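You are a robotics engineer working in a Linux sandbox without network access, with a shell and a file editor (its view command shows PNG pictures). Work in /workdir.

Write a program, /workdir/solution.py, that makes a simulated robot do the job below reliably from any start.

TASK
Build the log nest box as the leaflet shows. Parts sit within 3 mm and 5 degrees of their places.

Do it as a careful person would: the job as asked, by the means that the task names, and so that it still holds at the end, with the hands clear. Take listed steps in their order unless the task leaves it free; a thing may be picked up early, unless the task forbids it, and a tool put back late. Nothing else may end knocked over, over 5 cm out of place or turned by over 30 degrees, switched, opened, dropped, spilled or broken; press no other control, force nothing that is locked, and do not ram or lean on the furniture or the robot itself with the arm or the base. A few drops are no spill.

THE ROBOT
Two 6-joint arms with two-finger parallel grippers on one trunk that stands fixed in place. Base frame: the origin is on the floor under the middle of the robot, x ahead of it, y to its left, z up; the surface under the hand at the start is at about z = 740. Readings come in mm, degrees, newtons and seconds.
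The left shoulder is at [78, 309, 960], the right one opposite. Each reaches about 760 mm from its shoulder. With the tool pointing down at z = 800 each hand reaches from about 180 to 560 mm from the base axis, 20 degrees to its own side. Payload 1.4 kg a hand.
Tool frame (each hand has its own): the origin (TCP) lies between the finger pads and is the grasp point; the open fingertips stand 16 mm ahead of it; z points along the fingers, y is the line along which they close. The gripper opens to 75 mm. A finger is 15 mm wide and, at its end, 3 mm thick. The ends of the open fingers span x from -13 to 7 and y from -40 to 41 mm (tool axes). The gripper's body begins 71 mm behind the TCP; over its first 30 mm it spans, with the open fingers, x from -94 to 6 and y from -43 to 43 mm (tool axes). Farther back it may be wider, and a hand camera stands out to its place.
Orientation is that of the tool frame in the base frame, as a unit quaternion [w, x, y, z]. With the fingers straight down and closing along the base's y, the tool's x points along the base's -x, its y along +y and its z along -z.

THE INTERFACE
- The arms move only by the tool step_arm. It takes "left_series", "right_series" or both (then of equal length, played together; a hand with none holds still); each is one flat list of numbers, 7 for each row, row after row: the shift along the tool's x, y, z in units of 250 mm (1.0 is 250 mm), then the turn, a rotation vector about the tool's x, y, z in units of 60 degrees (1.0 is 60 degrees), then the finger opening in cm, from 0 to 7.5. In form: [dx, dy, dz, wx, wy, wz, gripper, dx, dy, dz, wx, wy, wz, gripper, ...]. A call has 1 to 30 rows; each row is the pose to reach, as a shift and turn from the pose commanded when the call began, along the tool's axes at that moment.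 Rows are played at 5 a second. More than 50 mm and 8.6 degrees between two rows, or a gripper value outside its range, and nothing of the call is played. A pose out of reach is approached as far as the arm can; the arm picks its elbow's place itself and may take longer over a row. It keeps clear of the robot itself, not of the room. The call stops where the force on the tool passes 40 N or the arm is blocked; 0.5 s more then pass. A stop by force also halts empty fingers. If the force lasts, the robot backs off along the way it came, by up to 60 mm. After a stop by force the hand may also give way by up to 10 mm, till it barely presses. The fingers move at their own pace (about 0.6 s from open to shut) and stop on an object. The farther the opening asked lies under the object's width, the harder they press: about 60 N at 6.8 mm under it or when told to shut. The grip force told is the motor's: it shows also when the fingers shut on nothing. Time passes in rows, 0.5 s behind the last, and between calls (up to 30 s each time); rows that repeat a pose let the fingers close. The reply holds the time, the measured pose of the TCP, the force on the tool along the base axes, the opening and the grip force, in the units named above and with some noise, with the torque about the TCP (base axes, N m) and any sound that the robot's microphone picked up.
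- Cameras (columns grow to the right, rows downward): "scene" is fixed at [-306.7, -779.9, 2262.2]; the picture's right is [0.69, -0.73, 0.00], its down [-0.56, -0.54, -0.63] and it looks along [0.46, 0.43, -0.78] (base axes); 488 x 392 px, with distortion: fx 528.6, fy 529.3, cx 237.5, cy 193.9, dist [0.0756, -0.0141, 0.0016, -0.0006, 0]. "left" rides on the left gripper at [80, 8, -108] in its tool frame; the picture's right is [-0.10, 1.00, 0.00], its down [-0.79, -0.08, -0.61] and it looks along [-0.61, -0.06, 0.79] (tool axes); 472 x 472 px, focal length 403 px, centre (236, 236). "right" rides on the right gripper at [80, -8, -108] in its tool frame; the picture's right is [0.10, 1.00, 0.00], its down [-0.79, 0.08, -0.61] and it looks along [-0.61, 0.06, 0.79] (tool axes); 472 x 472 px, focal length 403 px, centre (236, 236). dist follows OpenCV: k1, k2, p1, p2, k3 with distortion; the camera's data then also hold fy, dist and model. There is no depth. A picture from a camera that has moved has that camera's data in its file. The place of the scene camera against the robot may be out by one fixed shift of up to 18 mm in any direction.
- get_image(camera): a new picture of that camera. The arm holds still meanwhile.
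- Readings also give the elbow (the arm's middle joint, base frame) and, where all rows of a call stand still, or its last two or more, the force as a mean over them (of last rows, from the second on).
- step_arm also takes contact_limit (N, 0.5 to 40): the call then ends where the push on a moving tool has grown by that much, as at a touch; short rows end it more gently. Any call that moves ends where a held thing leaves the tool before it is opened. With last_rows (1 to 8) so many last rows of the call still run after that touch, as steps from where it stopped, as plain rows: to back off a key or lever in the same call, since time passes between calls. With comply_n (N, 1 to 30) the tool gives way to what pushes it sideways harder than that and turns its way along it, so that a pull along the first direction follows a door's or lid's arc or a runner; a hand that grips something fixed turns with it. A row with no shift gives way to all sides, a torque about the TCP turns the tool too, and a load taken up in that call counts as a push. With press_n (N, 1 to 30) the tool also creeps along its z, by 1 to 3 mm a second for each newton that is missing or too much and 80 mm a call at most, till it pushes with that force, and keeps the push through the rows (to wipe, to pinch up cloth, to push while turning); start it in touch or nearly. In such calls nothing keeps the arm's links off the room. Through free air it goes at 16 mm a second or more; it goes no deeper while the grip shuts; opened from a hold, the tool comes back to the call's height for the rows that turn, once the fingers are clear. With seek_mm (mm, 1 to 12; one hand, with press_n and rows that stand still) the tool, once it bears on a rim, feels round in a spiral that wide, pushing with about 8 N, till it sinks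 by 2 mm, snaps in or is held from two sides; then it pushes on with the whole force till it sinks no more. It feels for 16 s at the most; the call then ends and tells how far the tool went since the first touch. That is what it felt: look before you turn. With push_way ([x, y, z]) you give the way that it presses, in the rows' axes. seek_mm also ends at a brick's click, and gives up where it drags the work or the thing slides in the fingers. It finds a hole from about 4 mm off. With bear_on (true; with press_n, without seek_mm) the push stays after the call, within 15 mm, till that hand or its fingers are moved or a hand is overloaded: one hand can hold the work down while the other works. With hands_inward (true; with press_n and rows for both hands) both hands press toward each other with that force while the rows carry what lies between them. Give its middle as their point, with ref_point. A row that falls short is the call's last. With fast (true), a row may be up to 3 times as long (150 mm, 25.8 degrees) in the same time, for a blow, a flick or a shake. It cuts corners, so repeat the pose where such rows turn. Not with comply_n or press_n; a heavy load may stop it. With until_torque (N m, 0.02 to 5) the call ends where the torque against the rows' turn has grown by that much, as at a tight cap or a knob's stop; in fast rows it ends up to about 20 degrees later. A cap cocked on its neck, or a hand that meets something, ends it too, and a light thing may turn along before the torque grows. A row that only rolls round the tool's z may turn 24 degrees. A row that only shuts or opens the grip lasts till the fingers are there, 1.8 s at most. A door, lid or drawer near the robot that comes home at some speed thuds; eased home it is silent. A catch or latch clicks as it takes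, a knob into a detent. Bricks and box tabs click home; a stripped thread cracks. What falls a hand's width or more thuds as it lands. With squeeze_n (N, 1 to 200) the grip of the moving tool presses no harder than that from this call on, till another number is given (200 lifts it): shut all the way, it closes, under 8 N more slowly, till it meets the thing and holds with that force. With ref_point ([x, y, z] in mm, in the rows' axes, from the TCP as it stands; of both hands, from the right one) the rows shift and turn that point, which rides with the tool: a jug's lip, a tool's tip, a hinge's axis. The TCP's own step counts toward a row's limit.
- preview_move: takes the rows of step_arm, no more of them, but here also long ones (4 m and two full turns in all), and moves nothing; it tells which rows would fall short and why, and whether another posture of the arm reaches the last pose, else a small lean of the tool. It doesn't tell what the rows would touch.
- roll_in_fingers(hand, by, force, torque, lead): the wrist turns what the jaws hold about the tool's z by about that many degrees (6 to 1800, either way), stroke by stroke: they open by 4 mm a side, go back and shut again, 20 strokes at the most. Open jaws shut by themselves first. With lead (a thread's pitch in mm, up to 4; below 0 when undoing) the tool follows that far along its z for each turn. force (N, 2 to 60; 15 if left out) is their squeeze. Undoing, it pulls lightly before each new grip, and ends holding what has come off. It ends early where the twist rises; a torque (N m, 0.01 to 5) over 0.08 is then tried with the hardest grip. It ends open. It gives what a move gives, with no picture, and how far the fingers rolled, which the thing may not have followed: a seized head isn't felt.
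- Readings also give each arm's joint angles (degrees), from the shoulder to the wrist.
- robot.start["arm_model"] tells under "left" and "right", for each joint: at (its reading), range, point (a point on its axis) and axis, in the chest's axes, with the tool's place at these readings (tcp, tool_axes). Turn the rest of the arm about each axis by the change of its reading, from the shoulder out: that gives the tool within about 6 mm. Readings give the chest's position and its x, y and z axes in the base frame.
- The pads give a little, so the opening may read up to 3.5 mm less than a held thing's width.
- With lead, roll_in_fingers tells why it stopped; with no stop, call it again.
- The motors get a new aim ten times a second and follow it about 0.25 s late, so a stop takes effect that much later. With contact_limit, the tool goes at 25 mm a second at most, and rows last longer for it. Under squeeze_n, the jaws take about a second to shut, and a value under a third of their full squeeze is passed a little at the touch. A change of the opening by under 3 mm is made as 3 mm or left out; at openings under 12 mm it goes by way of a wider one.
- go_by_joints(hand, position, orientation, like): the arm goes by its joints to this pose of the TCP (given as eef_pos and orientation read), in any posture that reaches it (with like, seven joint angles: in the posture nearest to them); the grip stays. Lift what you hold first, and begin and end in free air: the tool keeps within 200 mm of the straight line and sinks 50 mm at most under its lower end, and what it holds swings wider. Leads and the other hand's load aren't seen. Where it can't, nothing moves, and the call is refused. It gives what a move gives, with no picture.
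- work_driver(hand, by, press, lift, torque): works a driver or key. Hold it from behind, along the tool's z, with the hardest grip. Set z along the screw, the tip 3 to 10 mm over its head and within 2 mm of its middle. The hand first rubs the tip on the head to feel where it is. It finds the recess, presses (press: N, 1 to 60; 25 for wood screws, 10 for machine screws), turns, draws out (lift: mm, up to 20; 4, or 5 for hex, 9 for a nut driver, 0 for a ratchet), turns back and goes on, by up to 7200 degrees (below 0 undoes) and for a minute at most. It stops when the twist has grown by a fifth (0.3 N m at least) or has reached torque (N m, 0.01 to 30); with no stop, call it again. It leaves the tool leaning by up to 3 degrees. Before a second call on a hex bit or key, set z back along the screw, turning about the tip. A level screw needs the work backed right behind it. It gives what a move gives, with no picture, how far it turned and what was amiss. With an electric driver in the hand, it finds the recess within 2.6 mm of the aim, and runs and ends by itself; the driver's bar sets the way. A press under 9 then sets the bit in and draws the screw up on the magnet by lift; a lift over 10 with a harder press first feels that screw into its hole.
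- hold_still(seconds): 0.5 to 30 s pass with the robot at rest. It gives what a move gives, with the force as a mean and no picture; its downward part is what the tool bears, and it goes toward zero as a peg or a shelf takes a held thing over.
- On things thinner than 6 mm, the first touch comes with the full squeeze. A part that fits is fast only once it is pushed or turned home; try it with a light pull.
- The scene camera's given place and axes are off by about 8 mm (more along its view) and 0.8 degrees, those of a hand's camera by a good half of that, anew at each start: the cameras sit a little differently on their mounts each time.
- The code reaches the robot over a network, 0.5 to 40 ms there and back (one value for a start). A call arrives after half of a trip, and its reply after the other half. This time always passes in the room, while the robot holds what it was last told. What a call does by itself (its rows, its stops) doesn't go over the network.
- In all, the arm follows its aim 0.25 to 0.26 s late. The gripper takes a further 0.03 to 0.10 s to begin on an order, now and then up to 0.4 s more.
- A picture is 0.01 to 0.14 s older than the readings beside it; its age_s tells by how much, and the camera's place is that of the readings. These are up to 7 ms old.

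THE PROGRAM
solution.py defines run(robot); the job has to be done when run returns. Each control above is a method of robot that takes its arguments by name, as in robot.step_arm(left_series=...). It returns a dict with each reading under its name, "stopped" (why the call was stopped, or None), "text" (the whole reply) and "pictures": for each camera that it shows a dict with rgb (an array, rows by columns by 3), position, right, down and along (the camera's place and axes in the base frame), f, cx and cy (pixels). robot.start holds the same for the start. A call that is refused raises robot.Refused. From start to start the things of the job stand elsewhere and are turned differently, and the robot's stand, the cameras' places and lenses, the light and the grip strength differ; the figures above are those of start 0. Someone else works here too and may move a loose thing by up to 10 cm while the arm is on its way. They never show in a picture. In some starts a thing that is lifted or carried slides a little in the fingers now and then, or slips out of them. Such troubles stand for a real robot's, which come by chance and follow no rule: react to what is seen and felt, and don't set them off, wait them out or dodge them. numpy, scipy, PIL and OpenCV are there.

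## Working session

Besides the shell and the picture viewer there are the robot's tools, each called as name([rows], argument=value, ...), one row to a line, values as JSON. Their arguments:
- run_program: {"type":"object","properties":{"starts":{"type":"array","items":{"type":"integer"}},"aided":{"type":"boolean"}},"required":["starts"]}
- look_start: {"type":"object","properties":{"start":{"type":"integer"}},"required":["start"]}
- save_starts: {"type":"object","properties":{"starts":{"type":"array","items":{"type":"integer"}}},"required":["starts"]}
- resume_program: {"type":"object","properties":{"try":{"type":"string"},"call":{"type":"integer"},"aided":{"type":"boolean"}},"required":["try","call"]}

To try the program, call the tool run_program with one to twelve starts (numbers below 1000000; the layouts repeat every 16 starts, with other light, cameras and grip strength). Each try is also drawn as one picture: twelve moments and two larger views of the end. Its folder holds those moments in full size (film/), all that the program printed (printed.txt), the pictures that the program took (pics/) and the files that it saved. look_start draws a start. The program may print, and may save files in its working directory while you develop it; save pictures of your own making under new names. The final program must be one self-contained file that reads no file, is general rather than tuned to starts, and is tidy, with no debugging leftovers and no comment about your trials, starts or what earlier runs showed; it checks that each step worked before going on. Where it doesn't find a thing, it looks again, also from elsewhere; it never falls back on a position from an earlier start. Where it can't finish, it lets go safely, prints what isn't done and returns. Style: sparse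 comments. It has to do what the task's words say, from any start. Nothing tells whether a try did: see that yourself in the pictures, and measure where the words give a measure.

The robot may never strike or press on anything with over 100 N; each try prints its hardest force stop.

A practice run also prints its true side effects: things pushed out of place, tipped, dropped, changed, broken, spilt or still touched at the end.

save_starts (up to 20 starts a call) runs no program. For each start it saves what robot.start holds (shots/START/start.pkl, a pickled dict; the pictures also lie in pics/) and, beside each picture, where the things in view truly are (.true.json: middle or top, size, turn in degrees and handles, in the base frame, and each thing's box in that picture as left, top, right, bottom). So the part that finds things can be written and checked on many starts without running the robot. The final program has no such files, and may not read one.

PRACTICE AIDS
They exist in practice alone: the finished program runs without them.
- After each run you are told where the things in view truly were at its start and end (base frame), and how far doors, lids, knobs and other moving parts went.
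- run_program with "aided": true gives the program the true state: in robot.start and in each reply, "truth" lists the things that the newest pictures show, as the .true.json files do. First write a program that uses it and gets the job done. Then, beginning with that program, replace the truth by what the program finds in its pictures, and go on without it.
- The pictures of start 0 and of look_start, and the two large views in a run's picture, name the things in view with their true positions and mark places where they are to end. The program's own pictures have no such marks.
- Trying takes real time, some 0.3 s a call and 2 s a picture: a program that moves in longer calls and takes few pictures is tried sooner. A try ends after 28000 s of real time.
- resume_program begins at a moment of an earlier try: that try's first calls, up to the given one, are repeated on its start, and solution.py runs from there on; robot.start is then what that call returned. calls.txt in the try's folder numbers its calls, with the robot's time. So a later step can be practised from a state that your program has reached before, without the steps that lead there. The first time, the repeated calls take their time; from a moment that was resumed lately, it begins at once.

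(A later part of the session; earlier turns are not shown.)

```bash
cd /workdir && sed -n 420,830p src/f_task.py
```

```text
            tools = site @ seat.local @ grasps.tool[grasps.level]
            for room in (14, 28):
                fine = self.planner.reaches(hand, tools, room) & self.planner.reaches(hand, shift(z=45) @ tools, room - 4)
                total += grasps.cost[grasps.level][fine].min(initial=30 if room < 20 else 2)
        return total

    def in_the_way(self, part, goal, margin, end_margin):
        way = between(part.pose, goal, 25)
        return [p for p in self.world.loose() + self.world.open_leads(5.5) if p is not part and (
            clearance(apply(p.pose, p.shape.skin), [(part.shape, m) for m in way]) < margin or
            clearance(apply(p.pose, p.shape.skin), [(part.shape, goal)]) < end_margin)]

    def choose_site(self, floor):
        yaw, sites = heading(floor.pose), [floor.pose]
        sites += [on_table(x, y, yaw - wrap(yaw, 90)) for x in range(340, 480, 15) for y in range(-60, 61, 20)]
        costs = []
        for site in sites:
            inside = self.world.inland[self.world.cell_of(apply(site, floor.shape.corners))].min()
            costs.append(0.5 * self.strain(site) + max(0, 28 - inside) + (site is not sites[0]) * 0.7 + abs(site[0, 3] - 405) / 40 +
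                         sum(0.5 + 6 * (p.kind == "roof") for p in self.in_the_way(floor, site, 8, 22)) +
                         sum(p.kind == "roof" for p in self.in_the_way(floor, site, 0, 60)))
        note('site', sites[int(np.argmin(costs))][:2, 3], min(costs), 'now', costs[0], floor.middle)  #D
        return sites[int(np.argmin(costs))]

    def wish_for(self, part, site, seat=None, alone=False):
        """That a hand can take a part straight to its seat, once the seats before that are filled."""
        if part.roll:
            return None
        seats = self.seats or self.seats_for(site)
        seat = seat or [s for s in seats if s.kind == part.kind][-2:][int(part.kind == "gable" and part.hole[0] > 0.15 * part.hole[1])]
        built = [(SHAPES[s.kind], site @ s.local) for s in seats[:seats.index(seat)]]
        at_seat = [body for body, s in zip(built, seats) if norm(s.local[:2, 3] - seat.local[:2, 3]) > 5]
        loose = [(p.shape, p.pose) for p in self.world.loose() if p is not part and p.kind != "floor" and not alone]
        grasps = {hand: self.planner.seating_grasps(hand, part.kind, site @ seat.local, at_seat, 8) for hand in self.hands}
        return Wish(self.planner, part, grasps, [(SHAPES["floor"], site), *built, *loose])

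    def set_up_site(self):
        """Bring the floor to where both arms can build on it, clearing its way first."""
        floor, self.seats = None, []
        for attempt in range(30):
            self.empty_hands()
            self.guarded(self.search, 16 if attempt == 0 else 2)
            self.guarded(self.search, 40, lambda: self.world.loose("floor"))
            if not self.world.loose("floor"):
                raise GiveUp("the floor was not found")
            if floor not in self.world.parts or attempt == 9:
                floor = self.floor = self.world.loose("floor")[0]
                site = self.choose_site(floor)
            miss = to_twist(inv(site) @ floor.pose)
            if norm(miss[:3]) < 15 and abs(miss[5]) < 6:
                break
            way = [(floor.shape, m) for m in between(floor.pose, site, 30)] + [(SITE_SURROUND, site)]
            blockers = sorted(self.in_the_way(floor, site, 8, 22), key=lambda p: (p.tries, p.middle[0]))
            plan = None if blockers else self.slide_plan(floor, site)
            if blockers and blockers[0] in self.world.leads:
                self.guarded(self.inspect, blockers[:1], (), 1)
            elif blockers:
                blockers[0].tries += 1
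                if self.guarded(self.relocate, blockers[0], self.wish_for(blockers[0], site), way) is None:
                    self.planner.daring = np.clip(2 * blockers[0].tries - 2, self.planner.daring, 8)
            elif plan:
                self.guarded(self.slide, plan)
            else:
                halfway = between(floor.pose, site, 35)
                plan = next(filter(None, (self.slide_plan(floor, m) for m in halfway[-2::-1])), None)
                if plan is None:
                    raise GiveUp("the floor is out of reach")
                self.guarded(self.slide, plan)
        self.seats = self.seats_for(floor.pose)

    def guarded(self, action, *arguments):
        """Run one action; after a stop, get back to a safe state."""
        try:
            return action(*arguments)
        except (Stopped, self.robot.Refused, ValueError) as reason:
            note('STOPPED', reason, _tb.format_exc() if isinstance(reason, ValueError) else '')  #D
            for hand in self.hands:
                if not self.still_holds(hand):
                    hand.grip = min(hand.opening + 14, 75) if hand.grip == 0 else hand.grip
                if hand.adrift:
                    self.recover(hand)
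            return False

    def empty_hands(self):
        for hand in self.hands:
            for _ in range(3):
                if hand.held:
                    self.guarded(self.set_down, hand, None, [(SITE_SURROUND, p.pose) for p in self.world.loose("floor")])
            if hand.held:
                raise GiveUp("a part could not be set down")

    # ---- seating a part

    def target(self, seat, follow=0.7):
        """The seat's pose on the floor, moved by a share of the way to where its supports really are."""
        if self.floor not in self.world.parts:
            raise Stopped("the floor has been moved")
        local = seat.local
        if len(seat.below) == 2 and all(s.part for s in seat.below):
            notch = []
            for s in seat.below:
                crossing = apply(inv(s.local), local[:3, 3]) * [1, 0, 0] + [0, 0, 21]
                if s.part.local[:3, 0] @ s.local[:3, 0] < 0:
                    crossing[0] *= -1
                notch.append(apply(inv(local) @ s.part.local, crossing))
            a, b = sorted(notch, key=lambda n: n[0])
            middle, skew = np.clip((a + b) / 2 * follow, -3.5, 3.5), (b[1] - a[1]) / (b[0] - a[0]) / RAD
            local = local @ shift(*middle[:2]) @ turn("z", np.clip(max(follow, 0) * skew, -1, 1))
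        return shift(x=min(follow, 0) * OUTWARD_CREEP) @ self.floor.pose @ local

    def misfit(self, part, goal):
        """How far the part's two notches are from their places, along the goal's axes."""
        notches = box((-NOTCHES[part.kind], NOTCHES[part.kind]), (0,), (5,))
        return apply(inv(goal) @ part.pose, notches) - notches

    def off_seat(self, part, seat):
        """The part's offset from its seat as a share of what is allowed."""
        goal = self.floor.pose @ seat.local
        goal = goal if goal[:3, 0] @ part.pose[:3, 0] > 0 else goal @ HALF_TURN
        roll = np.arctan2(*(inv(goal) @ part.pose)[2, 1:3]) / RAD
        note('sits?', seat.name, self.misfit(part, goal).ravel(), 'roll %.1f q %.2f' % (roll, part.quality), part.seen)  #D
        return max((np.abs(self.misfit(part, goal)) / [2.2 if part.kind == "roof" else 2.8, 2.8, 3.2]).max(), abs(roll) / 5)

    def descend(self, hand, joints_for, top, wiggle, short):
        """Lower the held part. The wrist circles, so that the notches find each other; last, their play is used to plumb the wall."""
        circling = np.linspace(top - 8.5, 2.5, top - 4 if wiggle else 5)
        steps = [(h, 0.7, short) for h in (top - 3, top - 6, *circling)]
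        if wiggle:
            steps += [(2, -1, 0.6 * short), (1.5, -2.2, 0.3 * short), *PLUMBING]
        else:
            steps += [(h, 0.6) for h in (1, -5, -7, -7)]
        path = np.array(hand.leading([joints_for(*step) for step in steps], 0.02))
        radius = np.r_[0, 0, np.linspace(0.5, 1, len(circling)), 0.45, 0.2] * wiggle
        phase = np.arange(len(radius)) * 72 * RAD
        path[:len(radius), 3:5] += np.c_[np.cos(phase) / 240, np.sin(phase) / 166] * radius[:, None] / RAD
        hand.play(path)

    def shaken(self, seat, share=1.0):
        """Work at a seat moves the layers under it within their play, each with those above it, and may move the floor."""
        self.world.loosen(self.floor, flat_spread(self.floor.local, 0.5 * share, 0.25 * share))
        for k, other in enumerate(self.seats):
            if other.part:
                depth = max(self.seats.index(seat) // 2 - k // 2, 1)
                self.world.loosen(other.part, flat_spread(other.part.local, 0.9 * share * 0.6 ** depth, 0.5 * share * 0.6 ** depth))
                if k % 2 == 0:
                    self.world.loosen_together([s.part for s in self.seats[k:] if s.part], 0.5 * share * 0.85 ** depth)

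    def seat_part(self, plan, seat):
        hand, part, world, floor = plan.hand, plan.part, self.world, self.floor
        flip = np.eye(4) if plan.goal[:3, 0] @ self.target(seat)[:3, 0] > 0 else HALF_TURN
        roof, hover, watcher = part.kind == "roof", HOVER[part.kind], None
        top = hover - 17
        inward = (axis_of(hand.side) - plan.goal[:3, 3])[:2]

        def goal(follow=0.7, short=0):
            return shift(*inward * short / norm(inward)) @ self.target(seat, follow) @ flip

        def joints_for(height, *aim):
            return hand.solve(shift(z=height) @ goal(*aim) @ inv(part.local), hand.joints)

        def misfit_seen(*aim):
            for camera in filter(None, (hand, watcher)):
                camera.look()
            return self.misfit(part, goal(*aim))

        def report(tag):  #D
            note(tag, self.misfit(part, goal()).ravel(), 'roll %.1f' % to_twist(inv(goal()) @ part.pose)[3], 'q %.2f/%.2f' % (hand.view.quality, part.quality), part.seen, watcher and 'W %.2f' % watcher.view.quality)  #D

        for _ in range(3):  # under a heavy part the arm sags, until it has learnt by how much
            if not self.carry(hand, shift(z=hover) @ goal()):
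                return False
            report('hover')  #D
            if np.abs(self.misfit(part, goal()) - [0, 0, hover]).max() < 6.5:
                break
        for attempt, short in enumerate([0] * 5 if roof else AIM_SHORT):
            if not watcher and (roof or attempt >= 2):
                watcher = self.look_at([(part, 1), (self.seats[7].part or floor, 0.5)], hands=[hand.other])[0]
            for _ in range(4):
                if joint_room(joints_for(top)) < -3:
                    return False
                hand.settle([joints_for(top, 0.7, short)])
                miss = misfit_seen(0.7, short) - [0, 0, top]
                if not self.still_holds(hand) or part.quality < 0.35:
                    return False
                report('above')  #D
                if (np.abs(miss) < [2 if roof else 2.5, 2.5, 5]).all():
                    break
            self.descend(hand, joints_for, top, 0 if roof else 4.5 + attempt / 2, short)
            report('felt')  #D
            self.shaken(seat)
            world.loosen(part, np.diag([0.2, 0.05, 0.2, 0.1, 0.3, 0.1]) ** 2)
            miss = misfit_seen()
            report('down')  #D
            home = miss[:, 2].max() < 3 and np.abs(miss[:, 0]).max() < (1.6 if roof else 4)
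            if not self.still_holds(hand):
                return False
            if home or attempt == 4 and seat.misses > 1:
                break
            hand.glide(shift(z=top + 20 * (attempt == 4)) @ goal() @ inv(part.local), 7)
        else:
            seat.misses += 1
            return False
        if home and not roof:
            for _ in range(2):
                note('lean', seat.name, (goal(1) - goal(0))[:2, 3])  #D
                if norm((goal(1) - goal(0))[:2, 3]) < 1.3 or seat in self.seats[:8]:
                    break
                hand.play(hand.leading([joints_for(*step) for step in [(0, 0), (1, -1), *PLUMBING]], 0.02))
                self.shaken(seat, 0.7)
                misfit_seen()
                report('plumbed')  #D
                note('lean after', seat.name, (goal(1) - goal(0))[:2, 3])  #D
            world.put(part, floor, inv(floor.pose) @ goal(1), IN_SEAT, TUMBLE)
        else:
            world.put(part, floor, inv(floor.pose) @ part.pose, TUMBLE / 9, TUMBLE)
        seat.part, part.seat, seat.misses = part, seat, seat.misses + 1
        self.let_go(hand, plan.width + 13, 50)
        self.shaken(seat, 0.5)
        misfit_seen()
        report('released')  #D
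        return self.confirm(seat, doubt=not home)

    def confirm(self, seat, doubt):
        """Make sure that a part sits in its seat, in doubt from more sides; else strike it off."""
        part, world = seat.part, self.world
        part.play = TUMBLE
        for looks in range(4):
            clear = part.seen > 30 and part.quality > 0.5
            if not doubt and clear and self.off_seat(part, seat) < (0.8 if looks == 0 else 1):
                part.play = None
                return True
            if looks == 3 or (looks == 2 and clear):
                break
            doubt = False
            world.loosen(part, IN_SEAT)
            self.look_at([(part, 1)])
        note('! not seated', seat.name, clear)  #D
        self.strike_off(seat)
        if part.quality < 0.35:
            world.lose(part)
        return False

    def strike_off(self, seat):
        """A seat counts as empty, and so do those that rest on it."""
        if seat.part:
            seat.part.seat, seat.part = None, None
        for other in self.seats:
            if seat in other.below and other.part:
                self.strike_off(other)

    def candidates(self, seat):
        parts = [p for p in self.world.loose(seat.kind) if seat.holed is None or self.is_holed(p) == seat.holed]
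        return [p for p in parts if p in self.world.parts]

    def above(self, seat, part=None):
        """What a hand must keep clear of at a seat: not the parts right under its fingers."""
        under = [s.part for s in self.seats if s.part and norm(s.local[:2, 3] - seat.local[:2, 3]) < 5]
        return self.planner.obstacles(part, self.floor, *under)

    def work_on(self, seat):
        """One step toward filling a seat: seat a part, or move one so that it can be done."""
        world, planner, site = self.world, self.planner, self.floor.pose
        surround, goal = [(SITE_SURROUND, site)], self.target(seat)
        strays = [p for p in world.parts if p.propped and (p.tries < 3 or norm(p.middle - site[:3, 3]) < 200)]
        parts = [p for p in strays if len(strays) == 1 and p.parent and p.kind == seat.kind and seat.attempts % 3]
        if strays and not parts:
            top = max(strays, key=lambda p: p.middle[2])
            if self.clear_away(top, self.wish_for(top, site), surround) is not None or seat.attempts < 6:
                return
        if not parts:
            self.search(15, lambda: self.candidates(seat))
            parts = self.candidates(seat)
        if not parts:
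            return self.uncover(surround) if seat.attempts > 2 else None
        parts.sort(key=lambda p: norm(p.middle - site[:3, 3]) + 70 * p.tries)
        for part in world.loose():
            if part.roll and (part.tries < 2 or part in parts and all(p.roll for p in parts)):
                part.tries += 0.5
                if self.stand_up(part, site, surround) is not None:
                    return
        plans = [None if p.roll else planner.transfer(p, goal, self.above(seat, p)) for p in parts]
        if plans[0] is None and any(plans) and norm(parts[0].middle - site[:3, 3]) < 250 and parts[0].tries < 2:
            if self.relocate(parts[0], self.wish_for(parts[0], site, seat), surround) is not None:
                return
        if any(plans):
            plan = min(filter(None, plans), key=lambda p: p.cost + norm(p.part.middle - site[:3, 3]) / 70 + p.part.tries)
            note('---', seat.name, 'plans', sum(map(bool, plans)), (plan.hand.name, plan.part.middle, round(plan.cost, 1)))  #D
            return self.pick(plan) and self.seat_part(plan, seat)
        note('---', seat.name, 'plans 0')  #D
        wanted = sorted(parts, key=lambda p: p.middle[0] + 50 * p.tries)
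        if any(planner.seating_grasps(hand, seat.kind, goal, self.above(seat, parts[0]), 6).any() for hand in self.hands):
            for part in wanted:
                if self.fetch(part, self.wish_for(part, site, seat), surround) is not None:
                    return
            spot = wanted[0].middle
        else:
            spot = goal[:3, 3]
        for part in sorted(world.loose(), key=lambda p: norm(p.middle - spot)):
            part.shunned = []
            if part is not self.floor and norm(part.middle - spot) < 260 and self.relocate(part, None, surround + [(SITE_SURROUND, shift(*spot[:2], TABLE))]) is not None:
                return
        planner.daring = min(planner.daring + 2, 8)

    def clear_away(self, part, wish, keep_out):
        """Lay a propped part on the table, and find out anew which way up it is."""
        self.look_at([(part, 1)])
        if part in self.world.parts and part.quality > 0.35:
            done = self.relocate(part, wish, keep_out)
            self.planner.daring = min(self.planner.daring + 2 * (done is None), 8)
            if not done:
                part.tries += done is None
                return done
        if part in self.world.parts:
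            self.world.lose(part)
        self.search(5, lambda: part.kind not in self.world.missing())
        return True

    def uncover(self, keep_out):
        """Move the part that lies nearest to something that cannot be made out, which it may hide or prop up."""
        pairs = [(p.shape.distance(apply(inv(p.pose) @ lead.pose, lead.shape.skin)).min(), k)
                 for k, p in enumerate(self.world.loose()) for lead in self.world.leads if p is not self.floor]
        if pairs and min(pairs)[0] < 40:
            part = self.world.loose()[min(pairs)[1]]
            self.relocate(part, self.wish_for(part, self.floor.pose), keep_out + [(SITE_SURROUND, shift(*part.middle[:2], TABLE))])

    def look_ahead(self):
        """Move a late part that the walls would shut off, while it can still be reached."""
        site = self.floor.pose
        for part in self.world.loose("ridge") + self.world.loose("gable"):
            if not part.handy and not part.roll and part.tries < 3 and norm(part.middle - site[:3, 3]) < 330 and part in self.world.parts:
                if not self.wish_for(part, site, alone=True).holds(part.pose):
                    if self.relocate(part, self.wish_for(part, site), [(SITE_SURROUND, site)]) is None:
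                        continue
                part.handy = part.tries == 0

    def build(self):
        self.prepare()
        checkpoint(self)  #D
        self.carry_on()

    def carry_on(self):
        for _ in range(180):
            checkpoint(self)  #D
            if self.floor not in self.world.parts:
                self.set_up_site()
                continue
            seat = next((s for s in self.seats if s.part is None), None)
            if seat is None:
                return
            seat.attempts += 1
            if seat.attempts > 18:
                raise GiveUp(f"the {seat.name} could not be seated")
            if seat.attempts == 1:
                self.guarded(self.look_ahead)
            elif seat.misses > seat.checks:
                seat.checks = seat.misses + 1
                if not all(self.guarded(self.confirm, s, True) for s in seat.below):
                    continue
            self.empty_hands()
            self.guarded(self.work_on, seat)
            self.empty_hands()
            if self.dropped:
                self.guarded(self.find_dropped, seat)
            if self.seats[-1].part:
                self.guarded(self.confirm, self.seats[-1], True)

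    def find_dropped(self, seat):
        """A part that fell over its seat may lie in it; else it is sought on and round the walls, then on the table."""
        (part, at), self.dropped, goal = self.dropped, None, self.target(seat)
        if part.kind == seat.kind and not seat.part and norm((at - goal)[:2, 3]) < 15 and not part.roll:
            goal = goal if goal[:3, 0] @ at[:3, 0] > 0 else goal @ HALF_TURN
            self.world.put(part, self.floor, inv(self.floor.pose) @ goal, TUMBLE / 4, TUMBLE)
            seat.part, part.seat = part, seat
            self.confirm(seat, True)
        for _ in range(4 if norm((at - self.floor.pose)[:2, 3]) < 200 else 0):
            if part.kind in self.world.missing():
                top = [s.part for s in self.seats if s.part][-2:]
                self.look_at([(p, 1) for p in [self.floor, *top, *self.world.open_leads(3.5)]])
        self.search(10, lambda: part.kind not in self.world.missing())

    def withdraw(self):
        """Let go of anything held, as low as can be done, and take the hands away."""
        for hand in self.hands:
            if hand.held and not self.guarded(self.set_down, hand) and hand.held:
                lowest = apply(hand.held.pose, hand.held.shape.corners)[:, 2].min()
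                self.guarded(lambda: hand.play(hand.line(shift(z=TABLE - lowest) @ hand.pose), contact_limit=10))
                self.guarded(self.let_go, hand, 60, 50)
        for hand in self.hands:
            for _ in range(2):
                if not hand.parked:
                    self.guarded(self.park, hand)


def run(robot):
    builder = Builder(robot)
    try:
        builder.build()
    except Exception as reason:
        note('GiveUp:', reason, '' if isinstance(reason, GiveUp) else _tb.format_exc())  #D
        print(f"Stopped: {reason}.")
    builder.withdraw()
    left = [seat.name for seat in builder.seats or make_seats(1) if seat.part is None]
    print("Not done: " + ", ".join(left) + "." if left else "The nest box is built.")
```

```bash
cd /workdir && sed -n 385,434p runs/027_start405/calls.txt | tr '\n' ';'; ls runs/027_start405/pics/*.png | tail -12; cat dev/lastpics.py; python3 dev/lastpics.py 12 runs/027_start405; ls dev
```

```text
385 632.2 s get_image;386 633.3 s step_arm;387 634.7 s step_arm;388 634.7 s get_image;389 639.3 s step_arm;390 639.3 s get_image;391 641.4 s step_arm;392 642.3 s step_arm;393 643.9 s step_arm;394 643.9 s get_image;395 649.6 s step_arm;396 649.6 s get_image;397 652.3 s step_arm;398 652.3 s get_image;399 658.1 s step_arm;400 658.1 s get_image;401 659.2 s step_arm;402 660.5 s step_arm;403 660.6 s get_image;404 664.4 s step_arm;405 667.7 s step_arm;406 667.8 s get_image;407 669.6 s step_arm;408 670.5 s step_arm;409 671.9 s step_arm;410 671.9 s get_image;411 678.0 s step_arm;412 678.1 s get_image;413 680.7 s step_arm;414 680.7 s get_image;415 687.6 s step_arm;416 688.5 s step_arm;417 688.5 s get_image;418 689.7 s step_arm;419 691.0 s step_arm;420 691.0 s get_image;421 693.4 s step_arm;422 693.4 s get_image;423 699.5 s step_arm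;424 700.2 s go_by_joints;425 702.8 s step_arm;426 702.8 s get_image;427 704.6 s step_arm;428 705.6 s step_arm;429 706.9 s step_arm;430 706.9 s get_image;431 722.7 s step_arm;432 724.0 s step_arm;433 725.1 s step_arm;434 727.5 s step_arm;runs/027_start405/pics/443_left.png
runs/027_start405/pics/445_left.png
runs/027_start405/pics/448_left.png
runs/027_start405/pics/451_right.png
runs/027_start405/pics/455_right.png
runs/027_start405/pics/458_right.png
runs/027_start405/pics/460_right.png
runs/027_start405/pics/463_right.png
runs/027_start405/pics/466_right.png
runs/027_start405/pics/468_right.png
runs/027_start405/pics/472_right.png
runs/027_start405/pics/476_right.png
import sys,glob,cv2,numpy as np
ims=[]
back=int(sys.argv[1])
for r in sys.argv[2:]:
    f=sorted([p for p in glob.glob(r+'/pics/*.png') if 'scene' not in p])[-back]
    im=cv2.resize(cv2.imread(f),(400,400)); cv2.putText(im,r.split('start')[-1]+' '+f.split('/')[-1][:-4],(5,20),0,0.6,(0,255,255),2); ims.append(im)
while len(ims)%4: ims.append(ims[0]*0)
cv2.imwrite('/workdir/v/last.png',np.vstack([np.hstack(ims[i:i+4]) for i in range(0,len(ims),4)]))
a1.py
a2.py
at.py
base.py
bid.py
c1.py
chk.py
ck.py
col.py
crop.py
dims.py
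dims2.py
dr.py
e2.py
e3.py
e4.py
e5.py
ed.py
ev.py
fing.pkl
fnd.py
idn.py
kin.py
lastpics.py
lay.py
ld.py
lean3.py
lg.py
lib.py
lq.py
mont.py
mp.py
p1.py
p2.py
pl.py
pre.py
reach.py
replay.py
s1.py
s2.py
sm.py
t1.py
t2.py
t3.py
t4.py
t5.py
t6.py
t7.py
t7b.py
t8.py
t9.py
tr.py
tt.py
unused.py
vis0.py
vw.py
wrap.py
zoom.py
```

```bash
cd /workdir && cat src/e_plan.py
```

```text
# ---------------------------------------------------------------- planning

class Seat:
    """Where a part belongs, in the floor's frame, and the seats that carry it."""

    def __init__(self, name, kind, local, below=(), holed=None):
        self.name, self.kind, self.local, self.below, self.holed = name, kind, local, below, holed
        self.part, self.attempts, self.misses, self.checks = None, 0, 0, 1


def make_seats(front):
    """The leaflet's steps. front is the sign of the floor's y at the entrance."""
    seats, lengthwise = [], turn("z", 90)
    for k in range(4):
        below = seats[-2:]
        seats += [Seat(f"long log {2 * k + i + 1}", "long", shift(s * SHORT_NOTCH, 0, 16 + 27.8 * k) @ lengthwise, below)
                  for i, s in enumerate((1, -1))]
        kind, below = "short" if k < 3 else "gable", seats[-2:]
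        seats += [Seat(f"short log {2 * k + i + 1}" if k < 3 else ("plain gable", "holed gable")[i], kind,
                       shift(0, s * LONG_NOTCH, 29.9 + 27.8 * k), below, s == front if k == 3 else None)
                  for i, s in enumerate((-front, front))]
    return seats + [Seat("ridge log", "ridge", shift(z=157.9) @ lengthwise, seats[-2:]),
                    Seat("roof", "roof", shift(z=127.2) @ lengthwise, seats[-2:])]


PRESS_SINK = 26  # how far shut fingers bear down on top of a part to drag it


class Grasps:
    """Ways to take a kind of part, upright or rolled over: tool poses in the part's frame, cheapest first."""

    # heights of the fingertips and of the part's top there, its width, the opening, offsets along the part, most tilt
    # of a pinch; tilted more, the shut fingers hook over its far edge or press on it
    SIZES = {("long", 0): (4, 24, 18, 36, (-14, -28, -42), 46), ("long", 90): (3, 14, 28, 44, (-14, -34, 28, -80), 15),
             ("short", 0): (4, 24, 18, 36, (-12, -24, -32), 46), ("short", 90): (3, 14, 28, 44, (-14, -32, 26, -70), 15),
             ("gable", 0): (29, 63, 18, 40, (-20, -30, -50, 50), 46), ("gable", 90): (3, 18, 64.3, 75, (-12, 6), 0),
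             ("ridge", 0): (2.5, 14, 14, 33, (-14, -28, -40), 34), ("ridge", 90): (2.5, 11, 17.6, 35, (-14, -36, 30, -80), 15),
             ("ridge", 180): (2.5, 14, 14, 33, (-14, -36, 30, -80), 34),
             ("roof", 0): (66, 85, 14, 32, (-6, -18, -45, -80), 15), ("floor", 0): (18.5, 30, 18, 40, (0, -16, -32), 28)}

    def __init__(self, kind, roll):
        tips, top, self.width, opening, offsets, most = self.SIZES[kind, roll]
        rows, log = [], kind in ("long", "short", "ridge")

        def lowest(m, gap):
            return apply(m, box((-6.2, 6.2), (-gap / 2 - 3, gap / 2 + 3), (16.2,)))[:, 2].min()

        def tool(pitch, tilt):
            lean, far, steep = turn("x", tilt) @ turn("y", -pitch) @ DOWN, np.sign(tilt), abs(tilt)
            if tilt == 0:
                return shift(z=tips - lowest(lean, opening)) @ lean, opening
            if steep > most:
                hook = shift(0, far * self.width / 2, top) @ lean @ shift(0, far * 14, 8)
                return shift(z=max(0, tips + 1 - lowest(hook, 0))) @ hook, 0
            sink, shy = (0.55, 0.25) if kind == "gable" else (0.125, -0.125)  # a gable must meet the upper finger first
            low, aside = tips - 1 - steep * sink, self.width / 2 + 6 + steep * shy
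            gap = (aside + self.width / 2) * np.cos(steep * RAD) + (top - max(low, 0) - 3) * np.sin(steep * RAD) + 8
            near_tip = apply(lean, np.array([0, -far * gap / 2, 16]))
            return shift(0, -far * aside - near_tip[1], low - lowest(lean, gap)) @ lean, gap

        for pitch, tilt in itertools.product((-10, 0, 8, 15, 21, 27, 33, 39, 45),
                                             (0, *np.outer((8, 15, *range(22, 65, 6)), (1, -1)).ravel())):
            (leaning, gap), level = tool(pitch, tilt), tool(pitch, 0)[0]
            pressing = pose(leaning[:3, :3]) @ shift(z=-14)
            pressing = shift(z=top + 4 - lowest(pressing, 0)) @ pressing
            for lane, facing, offset in itertools.product((-LONG_NOTCH, LONG_NOTCH) if kind == "floor" else (0,), (0, 180), offsets):
                cost = abs(pitch - 17) / 14 + 2 * (pitch > 40) + abs(offsets[0] - offset) / 22 + abs(tilt) / 3 + 3 * (tilt != 0)
                lower = 18 * (kind == "gable" and abs(offset) > 40)
                place = inv(resting(kind, roll)) @ shift(0, lane, -lower) @ turn("z", facing) @ shift(offset)
                lifts = gap > 0 and (kind != "roof" or (offset > -20 and tilt == 0))
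                if tilt == 0 or not lower:
                    rows.append((cost + lower / 4, place @ leaning, place @ level, gap, tilt, lifts, 12 if roll else 5))
                if tilt == 0 and log:
                    rows.append((cost + 3, place @ level, place @ level, self.width + 8, 0, lifts, 0))
                if (roll or log) and abs(tilt) > 45:
                    rows.append((cost + 8, place @ pressing, place @ level, 0, tilt, False, PRESS_SINK))
        rows.sort(key=lambda r: r[0])
        self.cost, self.tool, self.carrying, self.opening, self.tilt, self.lifts, self.sink = map(np.array, zip(*rows))
        self.level = self.lifts & (self.tilt == 0)


GRASPS = {key: Grasps(*key) for key in Grasps.SIZES}
HALF_TURN = turn("z", 180)
TWINS = {"long": resting("long", 180), "short": resting("short", 180), "gable": HALF_TURN, "ridge": HALF_TURN}
HOVER = {"long": 36, "short": 36, "gable": 36, "ridge": 43, "roof": 40}
BACK_OFF = {"long": 52, "short": 52, "gable": 58, "ridge": 45, "roof": 45, "floor": 50}


class Plan:
    """One hand takes one part with one grasp and brings it to a goal pose."""

    def __init__(self, hand, part, grasps, index):
        self.hand, self.part, self.cost, self.goal = hand, part, grasps.cost[index], None
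        self.tool, self.opening, self.tilt = grasps.tool[index], grasps.opening[index], grasps.tilt[index]
        self.carrying, self.width, self.sink = grasps.carrying[index], grasps.width, grasps.sink[index]


def clearance(points, bodies, margins=0):
    """Least distance from points to (shape, pose) bodies, beyond each point's margin, up to 60 mm."""
    points, margins, least = points.reshape(-1, 3), np.broadcast_to(margins, points.shape[:-1]).ravel(), 60.0
    for shape, m in bodies:
        near = norm(points - apply(m, shape.centre)) < norm(shape.size) / 2 + 60
        if near.any():
            least = min(least, (shape.distance(apply(inv(m), points[near])) - margins[near]).min())
    return least


def clear_of_trunk(side, tools):
    """Whether the wrist and the camera keep off the plate that carries the arms."""
    wrist, camera = (tools[..., :3, :] @ [x, 0, z, 1] for x, z in ((-44, -100), (90, -115)))
    return ((wrist[..., 0] > np.interp(wrist[..., 2], (890, 950, 1000), (244, 230, 150))) & (tools[..., 1, 3] * side > -170) &
            (camera[..., 0] > np.interp(camera[..., 2], (875, 900), (186, 90))) &
            ((norm((camera - axis_of(side))[..., :2]) > 128) | (camera[..., 2] > 1030)))


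class Planner:
    def __init__(self, world, hands):
        self.world, self.hands = world, hands
        self.daring = 0  # grows while parts lie too close together for any grasp

    def obstacles(self, *ignored):
        return [(p.shape, p.pose) for p in self.world.parts if p not in ignored and not isinstance(p.parent, Hand)]

    @staticmethod
    def reaches(hand, tools, room):
        """Which of many nearby tool poses a hand reaches, allowing for its error about there."""
        raw = inverse(hand.side, tools)
        fine = joint_room(raw) > -12
        sample = raw[fine.argmax()] if fine.any() else hand.joints
        tools = forward(hand.side, sample) @ inv(hand.pose_at(sample)) @ tools
        return (joint_room(inverse(hand.side, tools)) > room - 4) & clear_of_trunk(hand.side, tools)

    def can_work(self, hand, tool, away, opening, bodies, room, daring=0):
        """Whether a hand can come to a pose from a pose farther away without touching anything."""
        ends = np.array([hand.solve(tool), hand.solve(away)])
        if (joint_room(ends) < [room, 2]).any() or not all(clear_of_trunk(hand.side, forward(hand.side, q)) for q in ends):
            return False
        points, elbow, wrist = swept([away, *between(away, tool, 18)], hand_points(opening)), *chain(hand.side, ends[0])[2:4]
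        body = points[:, -len(BODY_POINTS):]
        return (clearance(points, bodies) > 2.5 + 7 * abs(tool[2, 1]) - daring and clearance(body, bodies) > 9 and
                clearance(np.linspace(elbow[:3, 3], wrist[:3, 3], 9), bodies) > 55 and
                body[..., 2].min() > TABLE + 10 and self.world.clear_of_leaflet(body, 0).all())

    def takes(self, hand, part, bodies=None, at=None, allowed=True):
        """Plans for taking a part, cheapest first."""
        grasps, built = part.grasps, isinstance(part.parent, Part) and at is None
        for other, tool in part.shunned if at is None else ():
            allowed = allowed & ((other is not hand) | (np.abs(grasps.tool - tool)[:, :3] * [1, 1, 1, 0.01] > 0.13).any((1, 2)))
        at = part.pose if at is None else at
        bodies = self.obstacles(part) if bodies is None else bodies
        if built:
            bodies = [b for b in bodies if norm(apply(inv(b[1]), part.middle)[:2]) > 12]
        options = np.flatnonzero(self.reaches(hand, at @ grasps.tool, 5) & allowed)
        for i in np.r_[options[:40], options[40::max(1, len(options) // 40)]]:
            tool = at @ grasps.tool[i]
            away = shift(z=BACK_OFF[part.kind]) @ tool if built else tool @ shift(z=-BACK_OFF[part.kind])
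            if self.can_work(hand, tool, away, grasps.opening[i], bodies, 5, self.daring):
                yield Plan(hand, part, grasps, i)

    def can_seat(self, hand, kind, tool, bodies, room):
        return self.can_work(hand, tool, shift(z=HOVER[kind]) @ tool, GRASPS[kind, 0].width + 12, bodies, room)

    def seating_grasps(self, hand, kind, goal, bodies, room):
        """The grasps with which a hand can put a part at a goal pose, either way round."""
        grasps = GRASPS[kind, 0]
        fine = np.zeros(len(grasps.cost), bool)
        for end in (goal, goal @ HALF_TURN):
            for i in np.flatnonzero(grasps.level & self.reaches(hand, end @ grasps.tool, room) & (grasps.cost < 4))[:16]:
                fine[i] |= self.can_seat(hand, kind, end @ grasps.tool[i], bodies, room)
        return fine

    def transfer(self, part, goal, bodies):
        """The cheapest plan that brings a part straight to a goal pose, or to that pose turned half round."""
        best, grasps = None, part.grasps
        for hand, end in itertools.product(self.hands, (goal, goal @ HALF_TURN)):
            allowed = grasps.level & self.reaches(hand, end @ grasps.tool, 6)
            for plan in self.takes(hand, part, allowed=allowed) if allowed.any() else ():
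                if self.can_seat(hand, part.kind, end @ plan.tool, bodies, 6):
                    plan.goal, plan.cost = end, plan.cost + abs(hand.solve(end @ plan.tool)[5]) / 90
                    best = plan if best is None or plan.cost < best.cost else best
                    break
        return best

    def meeting(self, giver, part, hold, margin):
        """How a fallen part, held with the tool at a pose in its frame, can pass to the other hand a quarter turn round.

        Gives that hand's plan, whose goal is the pose where they meet, and the half turn that the part is counted with.
        """
        taker, grasps, bodies = giver.other, GRASPS[part.kind, part.roll - 90], self.obstacles(part)
        angles = RNG.uniform((-180, -60, -35), (180, 60, 35), (6000, 3))
        tools = poses_of(Rotation.from_euler("ZXY", angles, degrees=True), RNG.uniform((300, -190, 880), (540, 190, 1010), (6000, 3))) @ DOWN
        room = joint_room(inverse(giver.side, tools))
        fine = (room > 12) & clear_of_trunk(giver.side, tools) & (np.abs(angles[:, 1]) > 25)
        tools, room, options = tools[fine], room[fine], []
        crowding = sum(np.exp(-norm(tools[:, :2, 3] - m[:2, 3]) / 120) * 6 for shape, m in bodies if shape is SHAPES["floor"])
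        for twin, i in itertools.product((np.eye(4), TWINS[part.kind]), np.flatnonzero(grasps.level & (grasps.opening > grasps.width + 10))):
            others = tools @ (inv(hold) @ twin @ grasps.tool[i])
            least = np.minimum(room, joint_room(inverse(taker.side, others))) if len(tools) else room
            apart = ((tools - others) @ [-44, 0, -166, 1])[:, 1] * giver.side
            cost = np.where((least > 12) & (apart > 130) & clear_of_trunk(taker.side, others), crowding - np.minimum(least, 30) / 4, np.inf)
            options += [(cost[k] + grasps.cost[i], k, i, twin) for k in np.argsort(cost)[:2] if cost[k] < np.inf]
        for _, k, i, twin in sorted(options, key=lambda option: option[0]):
            at, plan = tools[k] @ inv(hold), Plan(taker, part, grasps, i)
            plan.tool = twin @ plan.tool
            other, back = at @ plan.tool, shift(z=-BACK_OFF[part.kind])
            if all(clearance(swept([a, *between(a, a @ back, 18)], hand_points(opening)), hand_bodies(b, width)) > margin for a, opening, b, width in (
                    (other, plan.opening, tools[k], part.grasps.width), (tools[k], part.grasps.width + 14, other, plan.width))):
                if (clearance(apply(at, part.shape.skin), bodies) > 30 and self.can_work(taker, other, other @ back, plan.opening, bodies, 8)
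                        and self.can_work(giver, tools[k], tools[k] @ back, 75, bodies, 8)):
                    plan.goal = at
                    return plan, twin

    def giving_grasps(self, hand, part):
        """The grasps of a fallen part from which a hand can pass it on."""
        grasps, fine = part.grasps, np.zeros(len(part.grasps.cost), bool)
        for i in np.flatnonzero(grasps.level & (grasps.cost < 3)):
            fine[i] = self.meeting(hand, part, grasps.tool[i], 10) is not None
        return fine

    def room_round(self, part, poses, keep_out=()):
        """Distance from a part, at each of some poses on the table, to the nearest other thing or edge."""
        world, size = self.world, np.abs(part.rest[:3, :3]) @ part.shape.size
        room = depth_in((world.inland > 0) & (opened(world.foreign > 0, 2, 2) == 0) & ~world.footprints([*self.obstacles(part), *keep_out]))
        lanes = (0,) if size[1] < 30 else np.linspace(-1, 1, 5) * (size[1] / 2 - 9)
        points = apply(inv(part.rest), box(np.linspace(-1, 1, 7) * (size[0] / 2 - 6), lanes, (0,)))
        return room[world.cell_of(swept(poses, points))].min(1)

    def spots(self, part, keep_out=()):
        """Free places on the table for a part, as poses, and the room round each."""
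        xy = self.world.cells[(self.world.inland > 25) & (self.world.cells[..., 0] < 650)]
        poses = np.tile([on_table(0, 0, yaw) @ part.rest for yaw in range(0, 360, 15)], (len(xy), 1, 1))
        poses[:, :2, 3] += np.repeat(xy, 24, 0)
        room = self.room_round(part, poses, keep_out)
        return poses[room > 21], room[room > 21]

    def parking(self, part, holds, wish, keep_out):
        """The best (cost, pose) on the table for a part, for each (hand, tool pose in the part's frame) that holds it."""
        (spots, room), bodies = self.spots(part, keep_out), self.obstacles(part)
        promising = wish.promising(spots) if wish else np.ones(len(spots), bool)
        for hand, tool in holds:
            q, radius = inverse(hand.side, spots @ tool), norm(spots[:, :2, 3] - axis_of(hand.side)[:2])
            cost = (norm(spots[:, :3, 3] - part.middle) / 400 + np.abs(radius - 370) / 150 + 2 * np.exp((21 - room) / 14) +
                    np.abs(q[:, 5]) / 70 + RNG.random(len(q)) * 0.3)
            order = np.flatnonzero((joint_room(q) > 8) & promising & clear_of_trunk(hand.side, spots @ tool))
            order = order[np.argsort(cost[order])][np.unique(np.geomspace(1, len(order), 40).astype(int)) - 1] if len(order) else []
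            yield next(((cost[k], spots[k]) for k in order if self.can_work(
                hand, spots[k] @ tool, spots[k] @ tool @ shift(z=-55), min(part.grasps.width + 18, 75), bodies, 5)
                and (wish is None or wish.holds(spots[k]))), None)

    def place_for(self, hand, wish, keep_out):
        """A place for the held part, and its pose against that place when let go: level if possible, else on one end."""
        part = hand.held
        for angle, terms in itertools.product((0, 5, -5, 14, -14, 28, -28), ((wish, keep_out), (None, keep_out), (None, ()))):
            m = turn("y", angle) @ part.rest
            lean = inv(part.rest) @ shift(z=-apply(m, part.shape.corners)[:, 2].min()) @ m
            found = next(self.parking(part, [(hand, lean @ inv(part.local))], *terms))
            if found:
                return found[1], lean
        return None, None

    def route(self, hand, goal):
        """A joint path to a goal that keeps the hand, and what it holds, clear of everything."""
        points = hand_points(max(hand.opening, hand.grip))[::2]
        if hand.held:
            points = np.vstack([points, apply(hand.held.local, hand.held.shape.skin)])
        bodies, best = self.obstacles(), None
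        if not hand.other.parked:
            bodies += hand_bodies(hand.other.pose, hand.other.opening) + [(p.shape, p.pose) for p in [hand.other.held] if p]
        errors = [hand.error(q, np.zeros(6)) for q in (hand.joints, goal)]

        def room_at(poses, margins=0):
            cloud = swept(poses, points)
            return min(clearance(cloud, bodies, margins), (cloud[..., 2] - margins).min() - TABLE + 4)

        at_ends = [(m[:3, 3], room_at([m]) - 2) for m in (hand.pose, hand.pose_at(goal))]
        for height, swing in [(h, None) for h in (0, 815, 850, 885, 920, 955, 985, 1010)] + list(itertools.product((1035, 1070), (None, 0, 1))):
            up, down = [hand.joints, *self.raised(hand, hand.joints, height)], [goal, *self.raised(hand, goal, height)]
            ends = up[-1], down[-1]
            stops = up + ([] if swing is None else [np.r_[ends[swing][0], ends[1 - swing][1:]]]) + down[::-1]
            qs = np.vstack([np.linspace(a, b, int(np.abs(a - b).max() / 2.5) + 2) for a, b in zip(stops, stops[1:])])
            share = np.abs(qs - qs[0]).sum(1) / (np.abs(qs - qs[0]).sum(1) + np.abs(qs - goal).sum(1) + 1e-9)
            poses = np.array([forward(hand.side, q) @ errors[int(s > 0.5)] for q, s in zip(qs, share)])
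            wanted = np.min([room + 0.08 * norm(poses[:, :3, 3] - end) for end, room in at_ends], 0)
            spare = room_at(poses, np.minimum(wanted, 27)[:, None])
            if best is None or spare > best[0] + 1:
                best = (spare, stops[1:])
            if spare >= 0:
                break
        note('route', hand.name, 'h', height, 'spare %.0f' % best[0]) if best[0] < 0 else 0  #D
        return best[1]

    @staticmethod
    def raised(hand, q, height):
        """Joint stops that lift the tool to a height, drawing it in where the reach demands."""
        tool, stops = hand.pose_at(q), []
        while tool[2, 3] < height - 3:
            rise, inward = min(35, height - tool[2, 3]), (axis_of(hand.side) - tool[:3, 3])[:2]
            for draw, lean in itertools.product((0, 12, 25, 45), (0, 8, -8)):
                higher = shift(*inward / norm(inward) * draw, rise) @ tool @ turn("y", lean)
                q = hand.solve(higher)
                if joint_room(q) > 0:
                    break
            else:
                break
            tool = higher
            stops.append(q)
        return stops


class Wish:
    """That a part should lie where a hand can take it, past some bodies, with one of the grasps marked for that hand."""

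    def __init__(self, planner, part, grasps, bodies):
        self.planner, self.part, self.grasps, self.bodies = planner, part, grasps, bodies

    def promising(self, spots):
        fine = np.zeros(len(spots), bool)
        for hand, allowed in self.grasps.items():
            for tool in self.part.grasps.tool[allowed][:4]:
                fine |= joint_room(inverse(hand.side, spots @ tool)) > 10
        return fine

    def holds(self, at):
        return any(next(self.planner.takes(hand, self.part, self.bodies, at, allowed), None) for hand, allowed in self.grasps.items())
```

```bash
cd /workdir && cat src/d_hand.py; cat mk.py
```

```text
# ---------------------------------------------------------------- arms

FRICTION = np.array([0.25, 0.8, 0.45, 0.35, 0.3, 0.4])


def lattice(xs, ys, zs, step=17):
    """Points on the surface of a box."""
    points = box(*(np.linspace(a, b, int((b - a) / step) + 2) for a, b in (xs, ys, zs)))
    return points[((points == points.min(0)) | (points == points.max(0))).any(1)]


FINGER_POINTS = np.array([(x, y, z) for z, back, thick in ((16, -6, 3), (6, -13, 4.5), (-4, -22, 6), (-14, -31, 8),
                                                           (-28, -43, 14), (-43, -56, 20), (-60, -68, 25))
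                          for x in np.linspace(back, 6.5, 2 - back // 20) for y in (0, thick)])
BODY_PIECES = (lattice((-94, 10), (-46, 46), (-101, -66)), lattice((-85, 5), (-42, 42), (-190, -120), 35),
               lattice((70, 108), (-26, 26), (-136, -98)))
BODY_POINTS = np.vstack(BODY_PIECES)
HAND_SHAPES = [Shape([(OTHER, points)]) for points in (FINGER_POINTS, FINGER_POINTS * [1, -1, 1], *BODY_PIECES)]


def hand_points(opening):
    finger = FINGER_POINTS + [0, opening / 2, 0]
    return np.vstack([finger, finger * [1, -1, 1], BODY_POINTS])


HAND_CORNERS = Shape([(OTHER, hand_points(75))]).corners


def hand_bodies(tool, opening):
    """A gripper as (shape, pose) bodies."""
    return [(shape, tool @ shift(y=s * opening / 2)) for shape, s in zip(HAND_SHAPES, (1, -1, 0, 0, 0))]


def between(a, b, step=12):
    """Poses along the straight way from a to b, without a."""
    twist = to_twist(inv(a) @ b)
    n = int(max(norm(twist[:3]) / step, norm(twist[3:]) * 3 / step)) + 1
    return [a @ from_twist(twist * (i + 1) / n) for i in range(n)]


def polar(side, bearing, radius, height, pitch=0):
    return pose(None, axis_of(side) * [1, 1, 0]) @ turn("z", bearing * side) @ shift(radius, 0, height) @ turn("y", -pitch) @ DOWN


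class Stopped(Exception):
    """A move did not run to its end."""


class Hand:
    """An arm with its gripper and camera. Poses given to it are true poses, not read ones."""

    def __init__(self, robot, name, world):
        self.robot, self.name, self.side, self.world = robot, name, SIDE[name], world
        self.camera, self.held, self.view, self.other = Camera(self.side), None, None, None
        self.aim, self.grip, self.sag, self.joints = None, 75.0, np.array([0, 0.15, 0.12, 0, 0, 0]), None
        self.adrift = True
        self.home = inverse(self.side, polar(self.side, 22, 215, 1000))
        self.read(robot.start)

    def read(self, reply):
        self.reading = pose(Rotation.from_quat(np.roll(reply[self.name + "_orientation"], -1)).as_matrix(),
                            reply[self.name + "_eef_pos"])
        self.opening, joints = reply[self.name + "_gripper_width"], inverse(self.side, self.reading)
        if np.isnan(joints).any():
            joints = np.delete(reply[self.name + "_joint angles"], 2)
        if self.joints is not None:
            self.world.travelled(self.side, np.abs(joints - self.joints).sum())
        self.joints = joints
        self.aim = joints if self.aim is None else self.aim
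        self.lag = np.clip((self.aim + self.sag - joints) / FRICTION, -1, 1)

    def error(self, q, lag):
        return from_twist(error_terms(self.side, q, lag) @ self.world.errors[self.side])

    @property
    def pose(self):
        return self.reading @ self.error(self.joints, self.lag)

    @property
    def parked(self):
        return np.abs(self.joints - self.home).max() < 5

    def pose_at(self, q):
        return forward(self.side, q) @ self.error(q, np.zeros(6))

    def solve(self, tool, near=None):
        """Joint readings that put the tool truly at a pose; NaN where there are none."""
        q = inverse(self.side, tool) if near is None else near
        if np.isnan(q).any():
            q = inverse(self.side, shift(*(axis_of(self.side) - tool[:3, 3]) * 0.05) @ tool)
        for _ in range(2):
            if not np.isnan(q).any():
                q = inverse(self.side, tool @ inv(self.error(q, np.zeros(6))))
        return q

    def jump(self, q):
        """An absolute move, after which the commanded pose is known exactly."""
        q = np.clip(q, JOINT_MIN - 1.5, JOINT_MAX + 1.5)
        m = forward(self.side, q)
        reply = self.robot.go_by_joints(hand=self.name, position=m[:3, 3].tolist(), like=np.insert(q, 2, 0).tolist(),
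                                        orientation=np.roll(Rotation.from_matrix(m[:3, :3]).as_quat(), 1).tolist())
        self.aim, self.adrift = q, bool(reply["stopped"])
        self.read(reply)

    def play(self, path, grip=None, pace=1.0, **options):
        """Run through joint commands, adding rows where the steps are too long."""
        self.grip = self.grip if grip is None else grip
        rows, last = [], self.aim
        for q in np.clip(np.reshape(path, (-1, 6)), JOINT_MIN - 2, JOINT_MAX + 2):
            for n in itertools.count(1):
                steps = [last + (q - last) * i / n for i in range(n + 1)]
                poses = [forward(self.side, s) for s in steps]
                moves = [to_twist(inv(a) @ b) for a, b in zip(poses, poses[1:])]
                if all(norm(t[:3]) < 48 * pace and norm(t[3:]) < 8.3 * pace for t in moves):
                    break
            rows, last = rows + steps[1:], q
        for i in range(0, len(rows), 30):
            back, chunk = inv(forward(self.side, self.aim)), rows[i:i + 30]
            series = [[*to_twist(back @ forward(self.side, q)) / np.repeat([250, 60], 3), self.grip / 10] for q in chunk]
            reply = self.robot.step_arm(**{self.name + "_series": np.ravel(series).tolist()}, **options)
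            amiss = reply["stopped"] or "out of reach" in reply["text"]
            self.aim, self.adrift = chunk[-1], self.adrift or bool(amiss)
            self.read(reply)
            note('SHORT', reply["text"][reply["text"].find("out of reach"):][:160]) if amiss else 0  #D
            if reply["stopped"] or amiss and np.abs(self.joints - self.aim).max() > 1.5:
                self.aim = self.joints
            if reply["stopped"]:
                raise Stopped(reply["stopped"])

    def dither(self, q, size=2.1, rows=7):
        """A fading shiver that leaves each joint in the middle of its friction band."""
        swings = np.linspace(size, 1.0, rows) * (-1) ** np.arange(rows)
        return [q - self.sag + FRICTION * [1, 1, -1, 1, 1, 1] * s for s in swings] + [q - self.sag]

    def settle(self, path, grip=None, pace=1.0):
        self.play([q - self.sag for q in path] + self.dither(path[-1]), grip, pace)
        miss = self.joints - path[-1]
        if np.abs(miss).max() < 2.8 and not self.adrift:
            self.sag = self.sag + miss - 0.75 * np.clip(miss, -0.3, 0.3)

    def line(self, goal, step=12, start=None):
        """Joint path of a straight move, as far as it is within reach."""
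        path, q = [], self.joints
        for m in between(self.pose if start is None else start, goal, step):
            q = self.solve(m, q)
            if joint_room(q) < -3:
                break
            path.append(q)
        return path

    def leading(self, path, least=0.12):
        """Commands that lead a slow path by the joints' friction."""
        steps = np.diff([self.joints, *path], axis=0)
        return list(path - self.sag + FRICTION * np.clip(steps / least, -1, 1)) if path else []

    def glide(self, goal, step=12, grip=None):
        self.play(self.leading(self.line(goal, step)), grip)

    def fingers(self, grip, **options):
        self.play([self.aim], grip, **options)

    def snap(self):
        return self.robot.get_image(camera=self.name)["pictures"][self.name]

    def look(self, picture=None):
        self.view = View(picture or self.snap(), self.camera, self.opening)
        if not self.other.parked:
            self.view.hidden |= self.other.covers(self.view, self.pose @ self.camera.mount)
        self.world.observe(self, self.view)
        self.view.maps = {}

    def study(self, part):
        """Look, and make sure of one part's place along its length."""
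        self.look()
        if part in self.world.parts:
            self.world.realign(self, part)

    def covers(self, view, eye):
        """The pixels of another camera's picture that this gripper and wrist cover."""
        return grow(view.outline([(shape, inv(eye) @ m) for shape, m in hand_bodies(self.pose, self.opening)]), 5)


import sys,glob,re,shutil,os,time
src=''.join(open(f).read() for f in sorted(glob.glob('/workdir/src/[a-x]_*.py')))
if sys.argv[1:2]==['final']:
    src=''.join(l for l in src.splitlines(True) if not l.rstrip().endswith('#D'))
    src=re.sub(r'\n\n\n(?= )','\n\n',src)
else:
    src="import os;os.environ['OPENBLAS_NUM_THREADS']='1'\n"+src+open('/workdir/dev/wrap.py').read()+'RESUME=%r\nDEV=None\n'%(os.path.abspath(sys.argv[1]) if len(sys.argv)>1 and sys.argv[1]!='-' else None)
    for f in sys.argv[2:]: src+=open(f).read()
open('/workdir/solution.py','w').write(src);compile(src,'solution.py','exec')
os.makedirs('/workdir/old',exist_ok=True);shutil.copy('/workdir/solution.py','/workdir/old/%s.py'%time.strftime('%d_%H%M%S'))
```

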